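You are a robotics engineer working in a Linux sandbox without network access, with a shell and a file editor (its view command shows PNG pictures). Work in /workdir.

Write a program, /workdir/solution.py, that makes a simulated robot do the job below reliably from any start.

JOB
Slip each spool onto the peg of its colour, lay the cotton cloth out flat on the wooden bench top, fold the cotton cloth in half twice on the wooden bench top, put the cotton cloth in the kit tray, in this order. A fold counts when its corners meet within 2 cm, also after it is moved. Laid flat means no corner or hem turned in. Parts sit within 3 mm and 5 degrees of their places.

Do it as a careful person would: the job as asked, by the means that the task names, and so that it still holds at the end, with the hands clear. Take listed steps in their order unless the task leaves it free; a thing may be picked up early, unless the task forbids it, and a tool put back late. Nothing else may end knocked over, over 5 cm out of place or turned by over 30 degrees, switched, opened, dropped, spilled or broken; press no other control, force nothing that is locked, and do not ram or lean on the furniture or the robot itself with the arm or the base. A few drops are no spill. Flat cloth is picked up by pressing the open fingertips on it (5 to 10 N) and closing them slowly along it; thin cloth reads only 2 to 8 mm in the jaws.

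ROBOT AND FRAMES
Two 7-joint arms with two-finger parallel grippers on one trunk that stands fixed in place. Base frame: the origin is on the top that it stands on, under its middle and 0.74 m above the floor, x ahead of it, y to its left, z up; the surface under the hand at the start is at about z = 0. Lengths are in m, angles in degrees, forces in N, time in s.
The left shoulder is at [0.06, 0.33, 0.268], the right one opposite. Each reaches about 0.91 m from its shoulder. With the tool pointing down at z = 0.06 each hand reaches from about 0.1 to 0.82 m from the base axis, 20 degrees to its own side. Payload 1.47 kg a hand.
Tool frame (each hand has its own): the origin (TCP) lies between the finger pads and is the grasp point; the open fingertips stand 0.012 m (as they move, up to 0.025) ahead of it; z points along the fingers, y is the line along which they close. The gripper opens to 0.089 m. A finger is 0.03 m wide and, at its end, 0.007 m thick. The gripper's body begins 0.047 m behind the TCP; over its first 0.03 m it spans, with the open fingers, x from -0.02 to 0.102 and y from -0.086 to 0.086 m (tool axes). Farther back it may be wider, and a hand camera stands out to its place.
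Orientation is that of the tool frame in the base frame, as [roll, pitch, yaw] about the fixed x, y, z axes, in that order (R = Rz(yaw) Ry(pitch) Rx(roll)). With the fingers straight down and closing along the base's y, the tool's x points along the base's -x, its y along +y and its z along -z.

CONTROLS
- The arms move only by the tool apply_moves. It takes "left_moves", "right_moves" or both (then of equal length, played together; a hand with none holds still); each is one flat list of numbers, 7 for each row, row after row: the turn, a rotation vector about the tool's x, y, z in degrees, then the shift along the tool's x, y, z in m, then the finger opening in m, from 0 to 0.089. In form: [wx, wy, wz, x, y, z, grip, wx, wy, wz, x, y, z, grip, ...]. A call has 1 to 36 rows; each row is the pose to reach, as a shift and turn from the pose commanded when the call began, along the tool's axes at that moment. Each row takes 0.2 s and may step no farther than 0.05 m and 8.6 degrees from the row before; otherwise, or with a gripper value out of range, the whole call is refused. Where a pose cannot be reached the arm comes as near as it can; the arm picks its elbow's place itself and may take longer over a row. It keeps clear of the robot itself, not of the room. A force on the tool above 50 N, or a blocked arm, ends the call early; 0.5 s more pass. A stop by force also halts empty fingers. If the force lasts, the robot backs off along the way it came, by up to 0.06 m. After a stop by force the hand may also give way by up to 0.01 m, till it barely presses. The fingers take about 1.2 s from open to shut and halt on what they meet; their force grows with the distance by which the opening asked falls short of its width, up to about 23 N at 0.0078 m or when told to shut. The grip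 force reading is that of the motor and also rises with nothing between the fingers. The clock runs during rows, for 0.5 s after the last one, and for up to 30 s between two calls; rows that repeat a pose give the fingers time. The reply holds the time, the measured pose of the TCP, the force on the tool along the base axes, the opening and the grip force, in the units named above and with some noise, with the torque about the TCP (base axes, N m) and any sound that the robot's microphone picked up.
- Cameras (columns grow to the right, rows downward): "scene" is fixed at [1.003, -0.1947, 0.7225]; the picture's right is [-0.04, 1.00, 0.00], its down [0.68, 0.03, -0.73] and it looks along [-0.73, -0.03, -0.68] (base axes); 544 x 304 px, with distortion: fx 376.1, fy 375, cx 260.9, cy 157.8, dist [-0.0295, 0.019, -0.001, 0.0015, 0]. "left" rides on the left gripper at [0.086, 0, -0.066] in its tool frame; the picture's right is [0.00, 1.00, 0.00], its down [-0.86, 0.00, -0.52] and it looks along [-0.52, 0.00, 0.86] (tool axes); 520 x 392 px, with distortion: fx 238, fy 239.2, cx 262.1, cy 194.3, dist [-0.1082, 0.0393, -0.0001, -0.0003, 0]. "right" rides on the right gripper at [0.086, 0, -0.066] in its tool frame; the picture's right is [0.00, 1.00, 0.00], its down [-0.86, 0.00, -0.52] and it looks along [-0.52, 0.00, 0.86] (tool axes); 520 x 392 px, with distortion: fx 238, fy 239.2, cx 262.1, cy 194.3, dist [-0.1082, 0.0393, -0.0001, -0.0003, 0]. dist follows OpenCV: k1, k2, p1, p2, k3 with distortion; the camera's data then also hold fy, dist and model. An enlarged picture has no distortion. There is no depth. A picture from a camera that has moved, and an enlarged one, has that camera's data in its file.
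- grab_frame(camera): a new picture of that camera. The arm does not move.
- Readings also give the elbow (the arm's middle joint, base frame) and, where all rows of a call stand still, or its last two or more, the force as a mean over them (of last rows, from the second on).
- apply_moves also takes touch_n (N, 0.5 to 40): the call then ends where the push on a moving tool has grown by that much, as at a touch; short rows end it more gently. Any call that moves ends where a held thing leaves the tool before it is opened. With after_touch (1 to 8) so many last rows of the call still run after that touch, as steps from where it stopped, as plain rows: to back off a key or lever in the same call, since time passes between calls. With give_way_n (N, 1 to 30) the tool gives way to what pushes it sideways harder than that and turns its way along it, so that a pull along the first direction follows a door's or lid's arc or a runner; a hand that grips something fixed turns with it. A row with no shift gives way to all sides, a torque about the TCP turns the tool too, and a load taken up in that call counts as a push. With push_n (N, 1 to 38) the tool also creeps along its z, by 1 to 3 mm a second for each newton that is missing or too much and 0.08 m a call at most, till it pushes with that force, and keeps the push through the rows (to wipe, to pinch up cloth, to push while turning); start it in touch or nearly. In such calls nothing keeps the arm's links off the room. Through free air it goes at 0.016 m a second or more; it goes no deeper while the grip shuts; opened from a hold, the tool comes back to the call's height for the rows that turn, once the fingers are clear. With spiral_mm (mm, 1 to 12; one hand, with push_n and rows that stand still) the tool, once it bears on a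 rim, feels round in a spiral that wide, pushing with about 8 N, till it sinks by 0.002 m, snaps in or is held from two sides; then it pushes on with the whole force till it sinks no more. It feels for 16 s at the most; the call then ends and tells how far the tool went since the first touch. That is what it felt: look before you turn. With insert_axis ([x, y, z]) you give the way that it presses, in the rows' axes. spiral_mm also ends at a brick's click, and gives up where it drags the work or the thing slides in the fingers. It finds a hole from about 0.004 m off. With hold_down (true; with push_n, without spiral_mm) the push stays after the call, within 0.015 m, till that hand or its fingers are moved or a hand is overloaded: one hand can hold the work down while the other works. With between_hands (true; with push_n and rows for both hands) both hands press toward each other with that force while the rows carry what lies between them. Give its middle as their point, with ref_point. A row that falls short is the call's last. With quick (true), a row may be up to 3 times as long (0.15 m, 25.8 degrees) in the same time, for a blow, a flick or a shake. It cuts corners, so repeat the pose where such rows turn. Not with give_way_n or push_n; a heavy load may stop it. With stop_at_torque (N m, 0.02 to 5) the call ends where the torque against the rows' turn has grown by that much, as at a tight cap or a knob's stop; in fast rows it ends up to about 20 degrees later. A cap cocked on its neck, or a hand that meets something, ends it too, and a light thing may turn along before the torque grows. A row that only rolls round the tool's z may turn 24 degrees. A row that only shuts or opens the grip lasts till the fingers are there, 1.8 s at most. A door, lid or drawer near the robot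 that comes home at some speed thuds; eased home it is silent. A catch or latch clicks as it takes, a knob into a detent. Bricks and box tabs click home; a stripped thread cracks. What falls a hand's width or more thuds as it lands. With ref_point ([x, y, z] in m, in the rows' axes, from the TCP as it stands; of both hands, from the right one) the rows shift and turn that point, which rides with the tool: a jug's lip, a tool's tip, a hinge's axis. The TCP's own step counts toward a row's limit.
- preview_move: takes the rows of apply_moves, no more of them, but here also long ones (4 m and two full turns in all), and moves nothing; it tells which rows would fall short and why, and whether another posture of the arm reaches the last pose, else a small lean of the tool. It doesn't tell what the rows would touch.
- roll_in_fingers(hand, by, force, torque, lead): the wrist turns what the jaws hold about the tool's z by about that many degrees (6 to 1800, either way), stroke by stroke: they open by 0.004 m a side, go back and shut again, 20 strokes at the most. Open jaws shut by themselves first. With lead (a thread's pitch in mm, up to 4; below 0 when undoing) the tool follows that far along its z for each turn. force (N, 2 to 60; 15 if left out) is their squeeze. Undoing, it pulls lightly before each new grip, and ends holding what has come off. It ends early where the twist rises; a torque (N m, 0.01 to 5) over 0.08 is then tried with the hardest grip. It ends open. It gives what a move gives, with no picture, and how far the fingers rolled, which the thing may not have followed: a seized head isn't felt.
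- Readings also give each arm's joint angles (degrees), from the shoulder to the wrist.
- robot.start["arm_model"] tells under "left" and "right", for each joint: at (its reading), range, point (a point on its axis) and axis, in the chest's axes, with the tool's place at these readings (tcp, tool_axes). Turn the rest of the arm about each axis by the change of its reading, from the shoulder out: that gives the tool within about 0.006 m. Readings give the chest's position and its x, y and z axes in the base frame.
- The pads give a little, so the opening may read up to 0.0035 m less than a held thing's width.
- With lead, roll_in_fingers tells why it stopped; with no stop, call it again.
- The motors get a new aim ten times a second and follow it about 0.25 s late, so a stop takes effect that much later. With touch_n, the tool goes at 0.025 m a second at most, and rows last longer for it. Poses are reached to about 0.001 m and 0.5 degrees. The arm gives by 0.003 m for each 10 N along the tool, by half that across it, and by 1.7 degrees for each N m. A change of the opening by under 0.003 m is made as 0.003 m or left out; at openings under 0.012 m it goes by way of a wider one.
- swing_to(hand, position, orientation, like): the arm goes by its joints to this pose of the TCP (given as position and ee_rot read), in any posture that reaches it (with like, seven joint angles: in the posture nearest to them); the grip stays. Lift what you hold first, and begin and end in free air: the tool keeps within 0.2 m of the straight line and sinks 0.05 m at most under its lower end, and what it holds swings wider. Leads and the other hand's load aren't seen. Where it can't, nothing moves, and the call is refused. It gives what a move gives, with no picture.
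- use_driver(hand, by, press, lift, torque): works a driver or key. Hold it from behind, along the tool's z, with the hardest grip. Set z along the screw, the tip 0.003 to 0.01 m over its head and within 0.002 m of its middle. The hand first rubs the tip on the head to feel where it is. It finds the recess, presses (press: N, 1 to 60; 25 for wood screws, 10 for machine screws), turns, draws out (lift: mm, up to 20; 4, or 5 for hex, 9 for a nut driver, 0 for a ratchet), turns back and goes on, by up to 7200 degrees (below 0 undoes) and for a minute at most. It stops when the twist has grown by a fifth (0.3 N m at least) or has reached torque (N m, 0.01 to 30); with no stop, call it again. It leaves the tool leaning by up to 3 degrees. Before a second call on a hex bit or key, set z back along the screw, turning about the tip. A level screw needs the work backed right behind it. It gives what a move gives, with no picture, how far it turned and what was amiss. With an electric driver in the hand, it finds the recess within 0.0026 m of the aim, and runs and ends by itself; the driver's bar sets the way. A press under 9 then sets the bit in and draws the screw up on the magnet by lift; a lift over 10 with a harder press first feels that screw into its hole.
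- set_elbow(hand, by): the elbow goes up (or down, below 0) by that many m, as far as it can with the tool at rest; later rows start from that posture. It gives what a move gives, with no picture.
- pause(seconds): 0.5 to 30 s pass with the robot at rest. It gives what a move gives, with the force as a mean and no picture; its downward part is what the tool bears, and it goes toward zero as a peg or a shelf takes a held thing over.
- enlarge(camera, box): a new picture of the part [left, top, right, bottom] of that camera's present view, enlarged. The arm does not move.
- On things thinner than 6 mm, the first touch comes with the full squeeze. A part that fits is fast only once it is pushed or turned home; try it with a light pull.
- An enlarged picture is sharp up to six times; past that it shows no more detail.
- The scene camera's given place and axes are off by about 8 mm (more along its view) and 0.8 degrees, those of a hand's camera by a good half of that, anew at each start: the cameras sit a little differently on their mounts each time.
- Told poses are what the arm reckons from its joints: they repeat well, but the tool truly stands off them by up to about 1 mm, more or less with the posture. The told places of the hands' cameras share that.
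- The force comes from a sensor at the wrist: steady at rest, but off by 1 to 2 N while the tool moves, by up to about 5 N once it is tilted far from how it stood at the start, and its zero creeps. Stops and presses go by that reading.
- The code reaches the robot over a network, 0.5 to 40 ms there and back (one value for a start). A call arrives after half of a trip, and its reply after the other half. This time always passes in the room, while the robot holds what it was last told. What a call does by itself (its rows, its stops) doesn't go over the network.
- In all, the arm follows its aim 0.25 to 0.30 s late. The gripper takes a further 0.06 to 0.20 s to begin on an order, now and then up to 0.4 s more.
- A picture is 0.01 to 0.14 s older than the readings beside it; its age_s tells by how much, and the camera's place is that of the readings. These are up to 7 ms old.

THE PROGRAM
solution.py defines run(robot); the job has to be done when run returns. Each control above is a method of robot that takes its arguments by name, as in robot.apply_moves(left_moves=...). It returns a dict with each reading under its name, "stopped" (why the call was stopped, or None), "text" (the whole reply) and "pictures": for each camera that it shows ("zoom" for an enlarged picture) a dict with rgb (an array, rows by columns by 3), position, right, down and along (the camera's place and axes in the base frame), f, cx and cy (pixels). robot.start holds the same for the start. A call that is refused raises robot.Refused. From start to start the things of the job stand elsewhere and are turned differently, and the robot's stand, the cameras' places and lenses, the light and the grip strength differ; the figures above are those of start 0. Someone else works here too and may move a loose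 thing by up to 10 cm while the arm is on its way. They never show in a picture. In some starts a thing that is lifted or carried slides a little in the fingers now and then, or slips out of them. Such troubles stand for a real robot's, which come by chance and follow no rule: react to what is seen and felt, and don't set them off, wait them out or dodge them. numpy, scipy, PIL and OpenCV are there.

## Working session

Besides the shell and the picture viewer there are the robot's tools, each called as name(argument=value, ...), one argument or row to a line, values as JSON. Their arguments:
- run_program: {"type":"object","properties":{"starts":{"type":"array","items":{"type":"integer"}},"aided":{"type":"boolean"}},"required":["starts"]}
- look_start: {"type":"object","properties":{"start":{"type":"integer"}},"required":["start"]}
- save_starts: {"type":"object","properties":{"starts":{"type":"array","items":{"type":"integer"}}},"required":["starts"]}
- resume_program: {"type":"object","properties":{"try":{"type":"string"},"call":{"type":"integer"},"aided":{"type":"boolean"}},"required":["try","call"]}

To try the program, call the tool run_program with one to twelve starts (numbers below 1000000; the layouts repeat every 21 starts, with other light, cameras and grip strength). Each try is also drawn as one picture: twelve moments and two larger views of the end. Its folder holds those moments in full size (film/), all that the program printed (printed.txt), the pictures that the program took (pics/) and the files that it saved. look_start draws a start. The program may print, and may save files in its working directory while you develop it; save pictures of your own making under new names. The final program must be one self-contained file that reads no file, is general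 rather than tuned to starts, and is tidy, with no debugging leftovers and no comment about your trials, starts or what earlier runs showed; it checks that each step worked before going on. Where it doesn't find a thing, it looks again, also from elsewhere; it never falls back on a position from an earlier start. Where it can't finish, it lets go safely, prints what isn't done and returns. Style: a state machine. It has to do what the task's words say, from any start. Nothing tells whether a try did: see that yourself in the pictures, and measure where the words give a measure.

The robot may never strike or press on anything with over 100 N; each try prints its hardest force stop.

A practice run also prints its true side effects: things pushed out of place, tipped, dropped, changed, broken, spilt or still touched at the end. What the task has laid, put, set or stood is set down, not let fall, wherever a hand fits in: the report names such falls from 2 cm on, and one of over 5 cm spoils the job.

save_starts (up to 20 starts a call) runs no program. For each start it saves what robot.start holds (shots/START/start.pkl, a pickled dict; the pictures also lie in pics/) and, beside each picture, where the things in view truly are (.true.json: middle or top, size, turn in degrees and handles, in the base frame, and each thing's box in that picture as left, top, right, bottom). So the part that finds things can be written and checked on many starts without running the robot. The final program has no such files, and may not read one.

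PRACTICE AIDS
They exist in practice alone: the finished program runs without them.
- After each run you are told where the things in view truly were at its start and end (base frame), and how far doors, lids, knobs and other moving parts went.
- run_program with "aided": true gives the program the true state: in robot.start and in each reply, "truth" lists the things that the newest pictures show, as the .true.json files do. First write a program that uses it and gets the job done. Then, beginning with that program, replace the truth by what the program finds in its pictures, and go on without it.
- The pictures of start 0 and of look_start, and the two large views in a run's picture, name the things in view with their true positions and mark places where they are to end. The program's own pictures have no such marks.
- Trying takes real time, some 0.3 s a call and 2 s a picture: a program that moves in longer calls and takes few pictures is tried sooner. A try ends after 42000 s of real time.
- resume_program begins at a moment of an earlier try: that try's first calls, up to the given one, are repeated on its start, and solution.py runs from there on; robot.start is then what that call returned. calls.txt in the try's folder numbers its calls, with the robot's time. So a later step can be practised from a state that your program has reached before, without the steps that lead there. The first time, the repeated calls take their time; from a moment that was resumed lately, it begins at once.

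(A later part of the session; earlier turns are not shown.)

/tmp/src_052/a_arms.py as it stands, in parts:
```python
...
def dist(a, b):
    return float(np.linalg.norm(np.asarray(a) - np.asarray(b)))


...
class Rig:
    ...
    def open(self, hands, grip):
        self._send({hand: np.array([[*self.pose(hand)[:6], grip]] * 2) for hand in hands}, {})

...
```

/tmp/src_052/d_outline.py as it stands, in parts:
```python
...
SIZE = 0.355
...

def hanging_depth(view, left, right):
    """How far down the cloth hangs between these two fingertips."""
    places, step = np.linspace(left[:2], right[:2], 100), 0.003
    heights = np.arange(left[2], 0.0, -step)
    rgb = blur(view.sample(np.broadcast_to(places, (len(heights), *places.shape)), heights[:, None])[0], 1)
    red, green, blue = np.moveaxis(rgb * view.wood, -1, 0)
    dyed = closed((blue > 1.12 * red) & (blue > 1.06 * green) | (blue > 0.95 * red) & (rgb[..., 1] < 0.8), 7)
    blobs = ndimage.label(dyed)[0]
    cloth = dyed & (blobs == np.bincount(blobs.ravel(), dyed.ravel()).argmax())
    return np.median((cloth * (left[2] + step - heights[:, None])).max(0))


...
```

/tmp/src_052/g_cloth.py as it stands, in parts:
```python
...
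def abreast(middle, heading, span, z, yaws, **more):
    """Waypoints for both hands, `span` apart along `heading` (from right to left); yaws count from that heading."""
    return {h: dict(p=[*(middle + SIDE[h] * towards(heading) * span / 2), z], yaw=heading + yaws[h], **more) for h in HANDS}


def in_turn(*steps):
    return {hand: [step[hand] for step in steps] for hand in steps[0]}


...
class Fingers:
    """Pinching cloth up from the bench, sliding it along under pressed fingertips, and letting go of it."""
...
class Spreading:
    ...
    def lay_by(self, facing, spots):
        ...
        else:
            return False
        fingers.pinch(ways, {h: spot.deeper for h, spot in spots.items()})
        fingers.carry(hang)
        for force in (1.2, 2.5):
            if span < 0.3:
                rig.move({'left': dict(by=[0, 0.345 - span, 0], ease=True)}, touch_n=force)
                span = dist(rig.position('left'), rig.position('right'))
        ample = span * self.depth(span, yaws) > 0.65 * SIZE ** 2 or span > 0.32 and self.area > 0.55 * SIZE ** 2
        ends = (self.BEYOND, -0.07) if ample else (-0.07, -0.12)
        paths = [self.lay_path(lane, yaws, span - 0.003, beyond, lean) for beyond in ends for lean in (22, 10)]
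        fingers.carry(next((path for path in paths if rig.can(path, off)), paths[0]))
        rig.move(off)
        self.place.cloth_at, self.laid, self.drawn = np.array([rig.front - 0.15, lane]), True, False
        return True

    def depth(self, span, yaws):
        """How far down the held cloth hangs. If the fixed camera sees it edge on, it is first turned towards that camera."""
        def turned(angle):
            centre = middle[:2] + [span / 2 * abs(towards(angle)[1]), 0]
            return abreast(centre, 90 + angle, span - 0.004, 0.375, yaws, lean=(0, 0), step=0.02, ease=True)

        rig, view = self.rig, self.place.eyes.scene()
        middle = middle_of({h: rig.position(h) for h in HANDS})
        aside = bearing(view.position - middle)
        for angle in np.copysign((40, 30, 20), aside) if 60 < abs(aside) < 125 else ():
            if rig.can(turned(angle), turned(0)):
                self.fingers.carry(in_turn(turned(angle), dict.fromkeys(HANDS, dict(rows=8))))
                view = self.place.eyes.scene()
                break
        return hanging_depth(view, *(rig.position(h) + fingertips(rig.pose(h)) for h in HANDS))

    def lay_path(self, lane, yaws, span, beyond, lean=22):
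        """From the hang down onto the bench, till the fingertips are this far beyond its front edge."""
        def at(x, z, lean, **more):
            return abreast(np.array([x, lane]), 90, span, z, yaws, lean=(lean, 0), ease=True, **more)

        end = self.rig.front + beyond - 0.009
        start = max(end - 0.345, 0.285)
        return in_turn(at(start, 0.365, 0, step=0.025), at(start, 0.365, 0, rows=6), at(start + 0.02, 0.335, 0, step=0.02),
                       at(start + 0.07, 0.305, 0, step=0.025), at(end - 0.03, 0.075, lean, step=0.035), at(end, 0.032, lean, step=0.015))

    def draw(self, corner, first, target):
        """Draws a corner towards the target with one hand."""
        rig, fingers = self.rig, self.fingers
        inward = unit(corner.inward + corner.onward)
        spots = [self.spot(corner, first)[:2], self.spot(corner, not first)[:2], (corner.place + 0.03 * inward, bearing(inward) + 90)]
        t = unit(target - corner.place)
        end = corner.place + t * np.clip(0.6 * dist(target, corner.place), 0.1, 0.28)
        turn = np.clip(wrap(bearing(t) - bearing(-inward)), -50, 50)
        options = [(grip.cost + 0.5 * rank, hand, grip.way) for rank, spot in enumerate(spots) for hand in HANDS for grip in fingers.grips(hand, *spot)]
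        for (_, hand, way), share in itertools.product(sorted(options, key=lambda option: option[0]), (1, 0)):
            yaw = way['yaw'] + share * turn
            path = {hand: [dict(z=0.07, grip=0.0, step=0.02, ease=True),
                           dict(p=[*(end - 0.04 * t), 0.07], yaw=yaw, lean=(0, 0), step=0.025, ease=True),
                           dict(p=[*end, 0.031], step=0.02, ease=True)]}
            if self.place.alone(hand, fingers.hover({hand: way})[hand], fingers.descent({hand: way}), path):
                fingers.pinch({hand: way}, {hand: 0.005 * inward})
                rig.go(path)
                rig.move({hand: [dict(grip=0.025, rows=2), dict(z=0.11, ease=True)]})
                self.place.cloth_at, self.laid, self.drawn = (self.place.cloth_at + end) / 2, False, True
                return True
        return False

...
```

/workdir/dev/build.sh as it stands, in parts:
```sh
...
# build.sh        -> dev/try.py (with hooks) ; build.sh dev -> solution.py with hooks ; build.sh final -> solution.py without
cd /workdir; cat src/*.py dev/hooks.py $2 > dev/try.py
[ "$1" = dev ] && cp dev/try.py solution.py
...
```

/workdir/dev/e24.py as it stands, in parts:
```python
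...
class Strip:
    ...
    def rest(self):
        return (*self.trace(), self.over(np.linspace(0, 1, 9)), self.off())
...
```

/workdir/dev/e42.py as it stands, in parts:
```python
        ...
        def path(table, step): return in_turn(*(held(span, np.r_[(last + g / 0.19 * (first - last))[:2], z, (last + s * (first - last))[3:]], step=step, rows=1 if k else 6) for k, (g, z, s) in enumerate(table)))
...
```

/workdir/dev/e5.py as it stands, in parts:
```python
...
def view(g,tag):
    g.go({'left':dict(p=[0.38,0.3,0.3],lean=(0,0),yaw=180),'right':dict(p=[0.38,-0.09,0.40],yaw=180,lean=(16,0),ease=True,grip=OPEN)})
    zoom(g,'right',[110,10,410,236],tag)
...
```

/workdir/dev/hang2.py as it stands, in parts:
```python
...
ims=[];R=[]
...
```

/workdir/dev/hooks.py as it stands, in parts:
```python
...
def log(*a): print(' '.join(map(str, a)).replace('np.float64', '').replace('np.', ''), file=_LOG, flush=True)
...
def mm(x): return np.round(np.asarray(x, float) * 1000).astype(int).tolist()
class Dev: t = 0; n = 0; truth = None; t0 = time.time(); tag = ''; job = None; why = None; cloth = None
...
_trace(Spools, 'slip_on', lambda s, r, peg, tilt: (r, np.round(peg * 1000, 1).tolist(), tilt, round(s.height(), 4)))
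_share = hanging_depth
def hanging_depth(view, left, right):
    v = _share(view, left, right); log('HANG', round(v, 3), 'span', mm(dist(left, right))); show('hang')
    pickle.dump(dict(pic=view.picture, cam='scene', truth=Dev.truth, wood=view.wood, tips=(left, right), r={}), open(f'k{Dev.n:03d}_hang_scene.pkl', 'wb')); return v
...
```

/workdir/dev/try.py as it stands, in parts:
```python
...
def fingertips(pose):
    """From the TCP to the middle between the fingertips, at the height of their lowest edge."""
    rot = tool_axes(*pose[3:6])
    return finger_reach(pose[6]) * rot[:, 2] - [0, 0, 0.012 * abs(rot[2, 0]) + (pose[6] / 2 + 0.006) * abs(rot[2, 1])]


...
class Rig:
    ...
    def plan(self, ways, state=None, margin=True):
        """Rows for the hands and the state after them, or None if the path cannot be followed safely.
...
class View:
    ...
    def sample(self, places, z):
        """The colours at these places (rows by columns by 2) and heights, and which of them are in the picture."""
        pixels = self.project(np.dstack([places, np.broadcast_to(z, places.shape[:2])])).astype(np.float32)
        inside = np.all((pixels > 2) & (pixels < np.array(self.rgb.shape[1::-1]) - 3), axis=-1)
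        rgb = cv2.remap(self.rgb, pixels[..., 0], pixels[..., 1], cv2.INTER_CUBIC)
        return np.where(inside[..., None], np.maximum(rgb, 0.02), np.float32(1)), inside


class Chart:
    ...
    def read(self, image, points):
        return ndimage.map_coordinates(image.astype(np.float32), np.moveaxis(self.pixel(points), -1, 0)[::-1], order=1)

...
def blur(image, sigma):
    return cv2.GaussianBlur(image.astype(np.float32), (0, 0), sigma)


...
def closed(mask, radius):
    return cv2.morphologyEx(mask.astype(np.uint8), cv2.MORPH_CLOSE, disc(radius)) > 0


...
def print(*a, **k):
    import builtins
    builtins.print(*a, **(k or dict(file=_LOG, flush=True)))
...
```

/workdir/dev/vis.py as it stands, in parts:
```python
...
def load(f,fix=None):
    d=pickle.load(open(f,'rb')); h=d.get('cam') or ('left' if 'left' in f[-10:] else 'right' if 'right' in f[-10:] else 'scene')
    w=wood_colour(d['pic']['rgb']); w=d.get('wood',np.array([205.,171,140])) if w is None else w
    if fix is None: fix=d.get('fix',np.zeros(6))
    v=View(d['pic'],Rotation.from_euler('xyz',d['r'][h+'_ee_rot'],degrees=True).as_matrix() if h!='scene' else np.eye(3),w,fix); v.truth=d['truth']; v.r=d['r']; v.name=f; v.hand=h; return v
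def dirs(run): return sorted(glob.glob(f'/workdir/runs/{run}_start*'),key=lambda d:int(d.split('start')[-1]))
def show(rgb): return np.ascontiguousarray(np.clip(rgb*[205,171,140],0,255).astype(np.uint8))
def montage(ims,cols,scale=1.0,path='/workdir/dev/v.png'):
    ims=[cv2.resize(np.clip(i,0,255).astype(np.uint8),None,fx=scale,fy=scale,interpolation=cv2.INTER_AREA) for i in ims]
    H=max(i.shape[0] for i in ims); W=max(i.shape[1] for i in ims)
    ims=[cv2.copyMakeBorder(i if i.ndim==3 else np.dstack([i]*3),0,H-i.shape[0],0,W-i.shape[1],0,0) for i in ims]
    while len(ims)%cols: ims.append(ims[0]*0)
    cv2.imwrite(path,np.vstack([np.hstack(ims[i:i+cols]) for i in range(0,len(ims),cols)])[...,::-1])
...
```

```bash
cd /workdir/dev; cat > /tmp/hp.py <<'E'
import sys; sys.path.insert(0,'/workdir/dev')
from vis import *
def prof(view,left,right):
    places, step = np.linspace(left[:2], right[:2], 100), 0.003
    heights = np.arange(left[2], 0.0, -step)
    rgb = blur(view.sample(np.broadcast_to(places, (len(heights), *places.shape)), heights[:, None])[0], 1)
    red, green, blue = np.moveaxis(rgb * view.wood, -1, 0)
    dyed = closed((blue > 1.12 * red) & (blue > 1.06 * green) | (blue > 0.95 * red) & (rgb[..., 1] < 0.8), 7)
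    blobs = ndimage.label(dyed)[0]
    cloth = dyed & (blobs == np.bincount(blobs.ravel(), dyed.ravel()).argmax())
    return (cloth * (left[2] + step - heights[:, None])).max(0),rgb
R=[];ims=[]
for run in ('044','045','049','052'):
  for d in dirs(run):
    for f in sorted(glob.glob(d+'/k*_hang_scene.pkl')):
        x=pickle.load(open(f,'rb')); v=load(f); l,r=x['tips']; p,rgb=prof(v,l,r)
        C=np.array([t for t in x['truth'] if 'own_corners' in t][0]['own_corners']) if any('own_corners' in t for t in x['truth']) else None
        if C is None: continue
        R.append([l[2]-C[:,2].min(),*np.percentile(p,[50,75,90,100]),l[2],dist(l,r)])
        if '052_start174' in f:
            im=show(rgb); im[np.clip((p/0.003).astype(int),0,len(im)-1),np.arange(100)]=[255,0,0]; ims.append(im)
R=np.array(R); print(len(R),R[:,5].mean())
for k,n in zip(range(1,5),(50,75,90,100)): print(n,np.percentile(R[:,k]-R[:,0],[2,10,25,50,75,90,98]).round(3))
montage(ims,10,1.8)
E
python3 /tmp/hp.py; sed -n 1,470p ../src/a_arms.py
```

```text
191 0.350238184644762
50 [-0.13  -0.079 -0.042 -0.022 -0.009  0.001  0.018]
75 [-0.091 -0.053 -0.027 -0.015  0.     0.008  0.025]
90 [-0.071 -0.032 -0.02  -0.008  0.006  0.017  0.034]
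100 [-0.065 -0.023 -0.014 -0.002  0.01   0.027  0.049]
"""Spools onto their pegs; cloth laid flat, folded twice and put in the kit tray."""
import collections
import contextlib
import copy
import itertools

import cv2
import numpy as np
from scipy import ndimage, optimize, spatial
from scipy.spatial.transform import Rotation

HANDS = ('left', 'right')
SIDE = {'left': 1, 'right': -1}
OTHER = {'left': 'right', 'right': 'left'}
OPEN = 0.089
DOWN = np.diag([-1.0, 1.0, -1.0])


# ---------------------------------------------------------------- small geometry

def unit(v):
    v = np.asarray(v, float)
    return v / max(np.linalg.norm(v), 1e-12)


def perp(v):
    return np.array([-v[1], v[0]])


def bearing(v):
    return float(np.degrees(np.arctan2(v[1], v[0])))


def towards(angle):
    return np.array([np.cos(np.radians(angle)), np.sin(np.radians(angle))])


def wrap(angle):
    return (angle + 180.0) % 360.0 - 180.0


def dist(a, b):
    return float(np.linalg.norm(np.asarray(a) - np.asarray(b)))


def turn_between(a, b):
    return float(np.degrees(np.arccos(np.clip((np.trace(a.T @ b) - 1) / 2, -1, 1))))


def tool_axes(yaw, lean_x=0.0, lean_y=0.0):
    """Fingers down, the hand camera looking towards `yaw`; then the fingers lean towards x and y."""
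    lean, turn = Rotation.from_rotvec([[lean_y, -lean_x, 0], [0, 0, yaw]], degrees=True).as_matrix()
    return lean @ turn @ DOWN


def finger_reach(grip):
    """How far the fingertips stand ahead of the TCP at this opening."""
    return 0.0245 - 0.0125 * np.clip((grip - 0.035) / 0.054, 0, 1) ** 1.6


def fingertips(pose):
    """From the TCP to the middle between the fingertips, at the height of their lowest edge."""
    rot = tool_axes(*pose[3:6])
    return finger_reach(pose[6]) * rot[:, 2] - [0, 0, 0.012 * abs(rot[2, 0]) + (pose[6] / 2 + 0.006) * abs(rot[2, 1])]


def at_height(way, z, **more):
    return dict(way, tip=[*way['tip'][:2], z], **more)


class Trouble(Exception):
    """A step did not go as planned; the state machine looks again and decides anew."""


# ---------------------------------------------------------------- the arms

class Arm:
    """Kinematics of one arm, and its shape as a set of balls."""
    LINKS = [.065, .065, .07, .055, .055, .055, .065, .06, .05, .05, .05, .055, .05, .06, .056, .056]
    BODY = np.array([[0, 0, -.19, .048], [0, .04, -.165, .028], [0, .018, -.135, .04], [0, -.018, -.135, .04], [0, .022, -.09, .034],
                     [0, -.022, -.09, .034], [-.028, 0, -.11, .034], [.093, 0, -.073, .025], [.06, 0, -.1, .022]])
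    FINGERS = np.array([[i * x, j * y, z, r] for i in (1, -1) for j in (1, -1)
                        for x, y, z, r in ((.009, .003, -.006, .009), (.008, .008, -.02, .012), (.004, .014, -.038, .016), (.001, .02, -.06, .022))])
    RADII = np.r_[LINKS, BODY[:, 3], FINGERS[:, 3]]
    HAND, PALM = slice(16, None), slice(16, 25)
    LENGTH = 0.247
    WRIST_BEND = -8, 124

    def __init__(self, hand, model, chest):
        self.hand = hand
        self.at = np.array(model['at'])
        self.low, self.high = np.array(model['range']).T
        self.axis = np.array([unit(a) for a in model['axis']])
        self.point = np.array(model['point']) + chest
        self.tcp = np.array(model['tcp']) + chest
        self.tool = Rotation.from_matrix(np.array(model['tool_axes']).T).as_matrix()
        self.base = self.point[0, :2]

    def forward(self, q):
        turns = Rotation.from_rotvec(self.axis * (q - self.at)[:, None], degrees=True).as_matrix()
        rot, shift, points, axes = np.eye(3), np.zeros(3), [], []
        for turn, axis, point in zip(turns, self.axis, self.point):
            points.append(rot @ point + shift)
            axes.append(rot @ axis)
            shift = shift + rot @ (point - turn @ point)
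            rot = rot @ turn
        return np.array(points), np.array(axes), rot @ self.tcp + shift, rot @ self.tool

    def inverse(self, q, position, rot, steps=12, free=1.0):
        """The joints that reach the pose with the least motion from q, or None. `free` is zero for joints that are to stay."""
        q = np.array(q, float)
        for _ in range(steps):
            points, axes, here, now = self.forward(q)
            error = np.r_[position - here, 0.3 * Rotation.from_matrix(rot @ now.T).as_rotvec()]
            if np.linalg.norm(error) < 5e-4:
                return q
            jac = np.vstack([np.cross(axes, position - points).T, 0.3 * axes.T]) * free
            step = np.degrees(jac.T @ np.linalg.solve(jac @ jac.T + 1e-5 * np.eye(6), error))
            q += step * min(1.0, 20 / np.abs(step).max())
        return None

    def excess(self, q, margin=True):
        """How far each joint is outside its range; with a margin, outside the range in which it moves easily."""
        low, high = self.low + 4 * margin, self.high - 4 * margin
        if margin:
            low[5], high[5] = self.WRIST_BEND
        return np.maximum(low - q, q - high)

    def balls(self, q, grip):
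        points, axes, tcp, rot = self.forward(q)
        shoulder, upper, elbow, wrist = points[0], points[2], points[3], points[4]
        bend = wrist + axes[4] * ((elbow - wrist) @ axes[4])
        top = tcp + rot[:, 2] * ((wrist - tcp) @ rot[:, 2])
        links = [shoulder * [1, 1, 0.2], shoulder * [1, 1, 0.6], shoulder,
                 0.67 * shoulder + 0.33 * upper, 0.33 * shoulder + 0.67 * upper, upper, elbow, bend,
                 0.75 * bend + 0.25 * wrist, 0.5 * (bend + wrist), 0.25 * bend + 0.75 * wrist, wrist, top,
                 elbow + 0.09 * SIDE[self.hand] * axes[3], shoulder + 0.042 * axes[1], shoulder - 0.042 * axes[1]]
        fingers = self.FINGERS[:, :3] + np.sign(self.FINGERS[:, :3]) * [0, grip / 2, 0] + [0, 0, finger_reach(grip)]
        hand = np.vstack([self.BODY[:, :3] * [1, SIDE[self.hand], 1], fingers])
        return np.vstack([links, tcp + hand @ rot.T])

    def azimuth(self, position):
        return bearing(position[:2] - self.base)

    def ease(self, pose, recline):
        """Leans the tool so that the arm is not stretched out, nor its upper part reclined by more than this."""
        pose = pose.copy()
        for _ in range(30):
            along = tool_axes(*pose[3:6])[:, 2]
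            top = pose[:3] - self.LENGTH * along - self.point[0]
            out = unit(top[:2])
            wrist = np.array([np.linalg.norm(top[:2]), top[2]]) - 0.076 * unit([-along[2], along[:2] @ out])
            span = np.linalg.norm(wrist)
            opening = np.arccos(np.clip((span ** 2 - 0.0347) / (0.5954 * span), -1, 1))
            back = np.degrees(np.arctan2(wrist[1], wrist[0]) + opening) - 79.8
            if span > 0.632:
                pose[4:6] += 2 * out
            elif back > recline or span < 0.146:
                pose[4:6] -= 2 * out
            else:
                break
        return pose


class Rig:
    """Moves the two arms through waypoints, after playing each path through on the arm model.

    A pose is [x, y, z, yaw, lean_x, lean_y, opening]. A waypoint is a dict of what changes:
    p (place), tip (place of the fingertips), z, by (shift), yaw, lean, grip; rows and step slow it down; ease lets the tool lean.
    """
    REAR_LIMIT = -0.175
    RACK_FRONT = 0.08
    ELBOW_SWAY = 0.14
    SWING_HEIGHT = 0.16
    POLE = np.array([[0.0, 0.0, z, r] for z, r in [(.04, .06), (.1, .06)] + [(z, .03) for z in np.arange(.15, .9, .04)]])

    def __init__(self, robot):
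        self.robot = robot
        self.now = robot.start
        chest = np.array(self.now['chest position'])
        self.arm = {h: Arm(h, self.now['arm_model'][h], chest) for h in HANDS}
        self.grip = {h: min(self.width(h), OPEN) for h in HANDS}
        self.front, self.right_edge = 0.75, -0.47
        self.things = self.POLE
        self.barred = []

    def call(self, control, **arguments):
        try:
            reply = getattr(self.robot, control)(**arguments)
        except self.robot.Refused as refusal:
            raise Trouble(f'{control} was refused: {refusal}')
        if 'left_position' in reply:
            self.now = reply
        return reply

    def position(self, hand):
        return np.array(self.now[hand + '_position'], float)

    def axes(self, hand):
        return Rotation.from_euler('xyz', self.now[hand + '_ee_rot'], degrees=True).as_matrix()

    def joints(self, hand):
        return np.array(self.now[hand + '_joint angles'], float)

    def width(self, hand):
        return self.now[hand + '_width']

    def borne(self, hand):
        """The upward force on the tool."""
        return self.now[hand + '_force'][2]

    def empty(self, hand):
        """Whether the fingers are shut on nothing."""
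        return self.grip[hand] < 0.004 and self.width(hand) < 0.001

    def pose(self, hand):
        rot = self.axes(hand)
        lean = unit(rot[:2, 2]) * np.degrees(np.arccos(np.clip(-rot[2, 2], -1, 1)))
        upright = DOWN @ tool_axes(0, *lean).T @ rot @ DOWN
        return np.array([*self.position(hand), bearing(upright[:, 0]), *lean, self.grip[hand]])

    def state(self):
        return {h: (self.pose(h), self.joints(h)) for h in HANDS}

    def _next_pose(self, hand, pose, way, recline):
        arm, goal = self.arm[hand], pose.copy()
        aim = np.add(way.get('p', way.get('tip', goal[:3])), way.get('by', 0.0))
        aim[2] = way.get('z', aim[2])
        goal[4:6] = way.get('lean', goal[4:6])
        goal[6] = way.get('grip', goal[6])
        goal[3] += wrap(way.get('yaw', goal[3]) - goal[3])
        for _ in range(2 if way.get('ease') else 0):
            goal[:3] = aim - ('tip' in way) * fingertips(goal)
            goal = arm.ease(goal, recline)
        goal[:3] = aim - ('tip' in way) * fingertips(goal)
        return goal

    def pose_at(self, hand, way, recline=29):
        """The pose at a waypoint, whatever the pose before it."""
        return self._next_pose(hand, np.r_[self.pose(hand)[:4], 0, 0, self.grip[hand]], way, recline)

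    def gap(self, balls):
        """How far the arms are from each other, from the bench and what stands on it, from the wall and rack behind, and from swaying out."""
        radii = Arm.RADII
        apart = spatial.distance.cdist(balls['left'], balls['right']) - radii[:, None] - radii - 0.012
        apart[Arm.HAND, Arm.HAND] += 0.012
        gaps = [apart.min()]
        beside = np.maximum(balls['right'][:, :2] - [self.RACK_FRONT, self.right_edge - 0.015], 0)
        gaps.append((np.linalg.norm(beside, axis=1) - radii).min())
        for own in balls.values():
            gaps.append((own[:, 0] - radii).min() - self.REAR_LIMIT)
            gaps.append((np.linalg.norm(np.maximum(own[Arm.PALM, ::2] - [self.front, 0], 0), axis=1) - radii[Arm.PALM]).min())
            gaps.append(self.ELBOW_SWAY - abs((own[5, :2] - own[2, :2]) @ perp(unit(own[11, :2] - own[2, :2]))))
            gaps.append((spatial.distance.cdist(own, self.things[:, :3]) - radii[:, None] - self.things[:, 3]).min())
            gaps.append((np.linalg.norm(own[Arm.HAND, None] - own[:3], axis=2) - radii[Arm.HAND, None] - radii[:3]).min() + 0.015)
        return min(gaps)

    @contextlib.contextmanager
    def minding(self, balls):
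        """For a while, paths keep clear of these balls too."""
        before, self.things = self.things, np.vstack([self.things, balls])
        try:
            yield
        finally:
            self.things = before

    def plan(self, ways, state=None, margin=True):
        """Rows for the hands and the state after them, or None if the path cannot be followed safely.

        Paths are chosen with a margin, so that small errors in the state do not bar them later.
        """
        ways = {h: [w] if isinstance(w, dict) else w for h, w in ways.items()}
        eased = any(way.get('ease') for own in ways.values() for way in own)
        for recline in (29, 21, 12) if eased else (29,):
            planned = self._play(ways, dict(state or self.state()), recline, margin)
            if planned:
                return planned
        return None

    def _play(self, ways, state, recline, margin, step=0.047, turn=7.7):
        balls = {h: self.arm[h].balls(state[h][1], state[h][0][6]) for h in HANDS}
        least = min(0.0, self.gap(balls) - 0.004) - (0 if margin else 0.008)
        slack = {h: np.maximum(self.arm[h].excess(state[h][1], margin) + 2, 0) for h in ways}
        rows = {h: [] for h in ways}
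        for index in range(max(map(len, ways.values()))):
            legs, count = {}, 1
            for hand, own in ways.items():
                way = own[index] if index < len(own) else {}
                pose = state[hand][0]
                change = self._next_pose(hand, pose, way, recline) - pose
                swept = 10 * turn_between(*(tool_axes(*(pose + t * change)[3:6]) for t in (0.45, 0.55)))
                count = max(count, way.get('rows', 1), int(np.ceil(swept / turn)),
                            int(np.ceil(np.linalg.norm(change[:3]) / way.get('step', step))))
                legs[hand] = pose, change
            for k in range(1, count + 1):
                for hand, (pose, change) in legs.items():
                    row = pose + change * k / count
                    rows[hand].append(row)
                    if k % 2 == 0 or k == count:
                        q = self.arm[hand].inverse(state[hand][1], row[:3], tool_axes(*row[3:6]))
                        if q is None or np.any(self.arm[hand].excess(q, margin) > slack[hand]):
                            return None
                        state[hand] = row, q
                        balls[hand] = self.arm[hand].balls(q, row[6])
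                if (k % 2 == 0 or k == count) and self.gap(balls) < least:
                    return None
        return rows, state

    def can(self, *stages, state=None):
        """The state after these stages of waypoints, or None."""
        state = state or self.state()
        for ways in stages:
            planned = self.plan(ways, state)
            if planned is None:
                return None
            state = planned[1]
        return state

    def move(self, ways, **options):
        """Follows the waypoints, going on if a thing reported lost is still held. Returns why the motion was stopped, or None."""
        planned = self.plan(ways) or self.plan(ways, margin=False)
        if planned is None:
            raise Trouble('no safe path')
        rows, alarms = {hand: np.array(own) for hand, own in planned[0].items()}, 0
        while any(map(len, rows.values())):
            stopped, done = self._send({hand: own[:36] for hand, own in rows.items()}, options), 36
            if stopped:
                alarms += 1
                if 'left the tool' not in stopped or alarms > 3 or any(map(self.empty, rows)):
                    return stopped
                done = sum(np.linalg.norm(own[:36, :3] - self.position(hand), axis=1) for hand, own in rows.items()).argmin()
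            rows = {hand: own[done:] for hand, own in rows.items()}
        return None

    def _send(self, rows, options):
        moves = {}
        for hand, own in rows.items():
            rot, here, flat = self.axes(hand), self.position(hand), []
            for row in own:
                flat += [*Rotation.from_matrix(rot.T @ tool_axes(*row[3:6])).as_rotvec(degrees=True),
                         *(rot.T @ (row[:3] - here)), np.clip(row[6], 0, OPEN)]
            moves[hand + '_moves'] = [round(float(x), 5) for x in flat]
        stopped = self.call('apply_moves', **moves, **options)['stopped']
        for hand, own in rows.items():
            self.grip[hand] = min(self.width(hand), OPEN) if stopped and own[-1][6] > 0.01 else own[-1][6]
        if not stopped and 'push_n' not in options and any(dist(self.position(hand), own[-1][:3]) > 0.015 for hand, own in rows.items()):
            return 'the arm fell short'
        return stopped

    def go(self, ways, **options):
        stopped = self.move(ways, **options)
        if stopped:
            raise Trouble(stopped)

    def open(self, hands, grip):
        self._send({hand: np.array([[*self.pose(hand)[:6], grip]] * 2) for hand in hands}, {})

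    def posture(self, hand, pose):
        """Joints for the pose with the elbow up, or None."""
        arm = self.arm[hand]
        wrist = pose[:3] - Arm.LENGTH * tool_axes(*pose[3:6])[:, 2]
        azimuth = arm.azimuth(wrist)
        q = [-SIDE[hand] * azimuth, -15, 0, 125, 0, 65, 0]
        for share in np.linspace(1, 0, 1 + int(np.linalg.norm(pose[4:6]) / 25), endpoint=False)[::-1]:
            rot = tool_axes(azimuth + 180, *(share * pose[4:6]))
            q = arm.inverse(q, wrist + Arm.LENGTH * rot[:, 2], rot, steps=25, free=np.arange(7) != 2)
            if q is None:
                return None
        q[6] = wrap(q[6] + SIDE[hand] * (pose[3] - azimuth - 180))
        return q if np.all(arm.excess(q) < 0) else None

    def gap_in(self, state):
        return self.gap({h: self.arm[h].balls(q, pose[6]) for h, (pose, q) in state.items()})

    def stance(self, ways, spare=0.0):
        """The state with the hands at these waypoints and the elbows up, or None if that is not safe."""
        for recline in (29, 21, 12) if any(way.get('ease') for way in ways.values()) else (29,):
            state = self.state()
            for hand, way in ways.items():
                pose = self.pose_at(hand, way, recline)
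                state[hand] = pose, self.posture(hand, pose)
            if all(q is not None for _, q in state.values()) and self.gap_in(state) >= spare:
                return state
        return None

    def _swung(self, swings, state):
        """The state after these swings, given as (hand, pose, joints), or None if one of them is not safe."""
        state = dict(state)
        least = min(0.0, self.gap_in(state) - 0.004)
        for hand, pose, last in swings:
            if any(hand == other and np.abs(last - q).max() < 4 for other, q in self.barred):
                return None
            first = state[hand][1]
            for share in np.linspace(0.1, 1, 10):
                state[hand] = pose, first + share * (last - first)
                if self.gap_in(state) < least:
                    return None
        return state

    def swing(self, hand, pose, q):
        """Returns whether the robot found a way there; where it did not, it is not asked again."""
        orientation = Rotation.from_matrix(tool_axes(*pose[3:6])).as_euler('xyz', degrees=True)
        try:
            reply = self.call('swing_to', hand=hand, position=pose[:3].tolist(), orientation=orientation.tolist(), like=q.tolist())
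        except Trouble:
            self.barred.append((hand, q))
            return False
        if reply['stopped']:
            raise Trouble(reply['stopped'])
        return True

    def _lifts(self, hands, z):
        """Stages that take those of the hands up that are lower than z, and the state after them."""
        stages, state = [], self.state()
        for hand in hands:
            if state[hand][0][2] < z - 0.01:
                outward = 0.04 * towards(self.arm[hand].azimuth(state[hand][0]))
                for more in ({}, dict(lean=(0, 0)), dict(by=[*-outward, 0]), dict(by=[*outward, 0])):
                    stage = {hand: dict(z=z, ease=True, **more)}
                    after = self.can(stage, state=state)
                    if after:
                        stages, state = stages + [stage], after
                        break
        return stages, state

    def rise(self, hands, z):
        """Lifts low hands. One that is stopped on its way up draws back towards its own side."""
        for stage in self._lifts(hands, z)[0]:
            stopped = self.move(stage)
            if stopped:
                self.move({hand: dict(by=[0, 0.07 * SIDE[hand], 0.01]) for hand in stage})
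                raise Trouble(stopped)

    def reach(self, ways, *stages):
        """Takes empty hands through free air to these waypoints, elbows up, if the stages can follow. Returns whether it did."""
        goal = self.stance(ways)
        if not goal or not self.can(*stages, state=goal):
            return False
        final = {h: dict(p=goal[h][0][:3], yaw=goal[h][0][3], lean=goal[h][0][4:6], grip=goal[h][0][6]) for h in ways}
        after = self.can(final)
        if not (after and all(np.abs(after[h][1] - goal[h][1]).max() < 14 for h in ways) and self.can(*stages, state=after)):
            route = self._route(final, stages)
            if route is None:
                return False
            self.rise(final, self.SWING_HEIGHT)
            if not all(self.swing(*swing) for swing in route):
                return self.reach(ways, *stages)
        final = {h: way for h, way in final.items() if dist(self.position(h), way['p']) > 0.003 or abs(self.grip[h] - way['grip']) > 0.002
                 or turn_between(self.axes(h), tool_axes(way['yaw'], *way['lean'])) > 2}
        if final:
            self.go(final)
        return True

    def _route(self, final, stages):
        """Swings that end near these waypoints, if need be by way of a roomy pose in front of the arm, or None."""
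        state = self._lifts(final, self.SWING_HEIGHT)[1]
        roomy = {h: np.array([0.52, 0.33 * SIDE[h], 0.28, 180, 0, 0, self.grip[h]]) for h in final}
        for back in (0.0, 0.06, -0.06):
            near = self.stance({h: dict(way, by=[*(-back * towards(self.arm[h].azimuth(way['p']))), 0], z=max(way['p'][2], self.SWING_HEIGHT),
                                        ease=way['p'][2] < self.SWING_HEIGHT) for h, way in final.items()})
            if not near or not self.can(final, *stages, state=near):
                continue
            moving = [h for h in final if np.abs(state[h][1] - near[h][1]).max() > 3]
            moving.sort(key=lambda h: -dist(near[h][0][:2], self.arm[OTHER[h]].base))
            for count, order in itertools.product(range(len(moving) + 1), itertools.permutations(moving)):
                for detour in itertools.permutations(moving, count):
                    route = [(h, roomy[h], self.posture(h, roomy[h])) for h in detour] + [(h, *near[h]) for h in order]
                    if self._swung(route, state):
                        return route
        return None
```

View /workdir/dev/v.png

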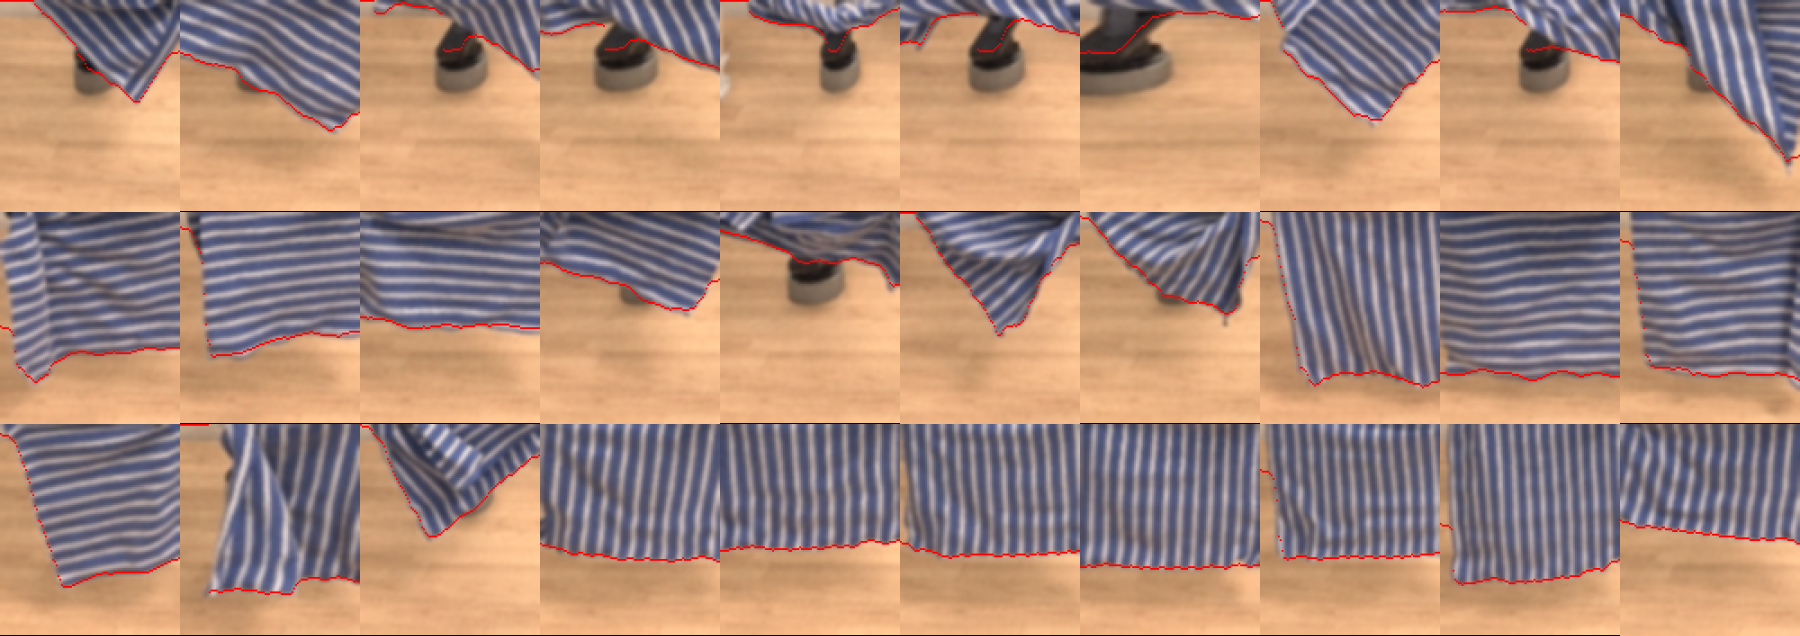

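```bash
cd /workdir; python3 - <<'E'
p='src/g_cloth.py'; s=open(p).read()
s=s.replace('''        ample = span * self.depth(span, yaws) > 0.65 * SIZE ** 2 or span > 0.32 and self.area > 0.55 * SIZE ** 2
        ends = (self.BEYOND, -0.07) if ample else (-0.07, -0.12)
        paths = [self.lay_path(lane, yaws, span - 0.003, beyond, lean) for beyond in ends for lean in (22, 10)]
''','''        depths = self.depths(span, yaws)
        ample = span * np.median(depths) > 0.65 * SIZE ** 2 or span > 0.32 and self.area > 0.55 * SIZE ** 2
        ends = (self.BEYOND, -0.07) if ample else (-0.07, -0.12)
        paths = [self.lay_path(lane, yaws, span - 0.003, beyond, lean, depths.max(), nearest)
                 for beyond in ends for nearest in np.linspace(rig.front - self.DEPTH, 0.285, 4) for lean in (22, 10)]
''')
s=s.replace('''    def depth(self, span, yaws):
        """How far down the held cloth hangs. If''','''    def depths(self, span, yaws):
        """How far down the held cloth hangs, from hand to hand. If''')
s=s.replace('return hanging_depth(view,','return hanging_depths(view,')
a=s.index('    def lay_path('); b=s.index('    def draw(')
s=s[:a]+'''    def lay_path(self, lane, yaws, span, beyond, lean=22, depth=SIZE, nearest=0.285):
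        """From the hang down onto the bench, till the fingertips are this far beyond its front edge.

        The lowest hem touches down as far back as it can, so that it trails and is not buried under the rest.
        """
        def at(x, z, lean, **more):
            return abreast(np.array([x, lane]), 90, span, z, yaws, lean=(lean, 0), ease=True, **more)

        end = self.rig.front + beyond - 0.009
        start, top = max(end - 0.345, nearest), np.clip(depth + 0.04, 0.2, 0.365)
        return in_turn(at(start, top, 0, step=0.025), at(start, top, 0, rows=6), at(start + 0.02, top - 0.03, 0, step=0.02),
                       at(start + 0.07, top - 0.06, 0, step=0.025), at(end - 0.03, 0.075, lean, step=0.035), at(end, 0.032, lean, step=0.015))

'''+s[b:]
open(p,'w').write(s)
p='src/d_outline.py'; s=open(p).read()
s=s.replace('''def hanging_depth(view, left, right):
    """How far down the cloth hangs between these two fingertips."""''','''def hanging_depths(view, left, right):
    """How far down the cloth hangs at each of a row of places between these two fingertips."""''')
s=s.replace("return np.median((cloth * (left[2] + step - heights[:, None])).max(0))","return (cloth * (left[2] + step - heights[:, None])).max(0)")
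open(p,'w').write(s)
p='dev/hooks.py'; s=open(p).read()
s=s.replace("_share = hanging_depth\ndef hanging_depth(","_share = hanging_depths\ndef hanging_depths(").replace("log('HANG', round(v, 3), 'span', mm(dist(left, right)))","log('HANG', round(np.median(v), 3), 'span', mm(dist(left, right)), 'max', round(v.max(), 3))")
s+='''_carry_c = Fingers.carry
def _carry4(self, ways):
    if Dev.tag == 'spread' and len(ways['left']) == 6 and ways['left'][1].get('rows') == 6:
        rows = (self.rig.plan(ways) or [None])[0]
        log('LAYPATH', [mm(np.array(ways['left'][k]['p'])[::2]) for k in (0, -1)], rows and {h: np.round(min(r, key=lambda x: x[0])[3:6]).tolist() for h, r in rows.items()})
    _carry_c(self, ways)
Fingers.carry = _carry4
'''
open(p,'w').write(s)
E
cat dev/dry.py
```

```text
import os; os.environ['OMP_NUM_THREADS']=os.environ['OPENBLAS_NUM_THREADS']='1'
import sys,time; sys.path.insert(0,'/workdir/dev')
from fake import *
cv2.setNumThreads(1)
n=int(sys.argv[1]); ns=load(n,'/workdir/dev/try.py'); f=Fake(n,ns); t=time.time(); ns['run'](f); L=open('log.txt').read().splitlines()
short={'survey':'V','mount_spools':'M','feel_edge':'E','inspect':'.','spread':'S','haul':'h','fold_once':'1','bring_out':'b','fold_twice':'2','turn_round':'r','stow':'T','finish':'F','smooth':'m','pat':'p'}
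print(n,''.join(short[l.split()[1]] if l.startswith('STATE') else '!' if l.startswith('TROUBLE') else 'd' if l.startswith('DRAW (True') else '' for l in L),'sim',f.r['time_s'],'cpu',round(time.time()-t),L[-1],*[l[:330] for l in L if l.startswith('TROUBLE')][:1])
```

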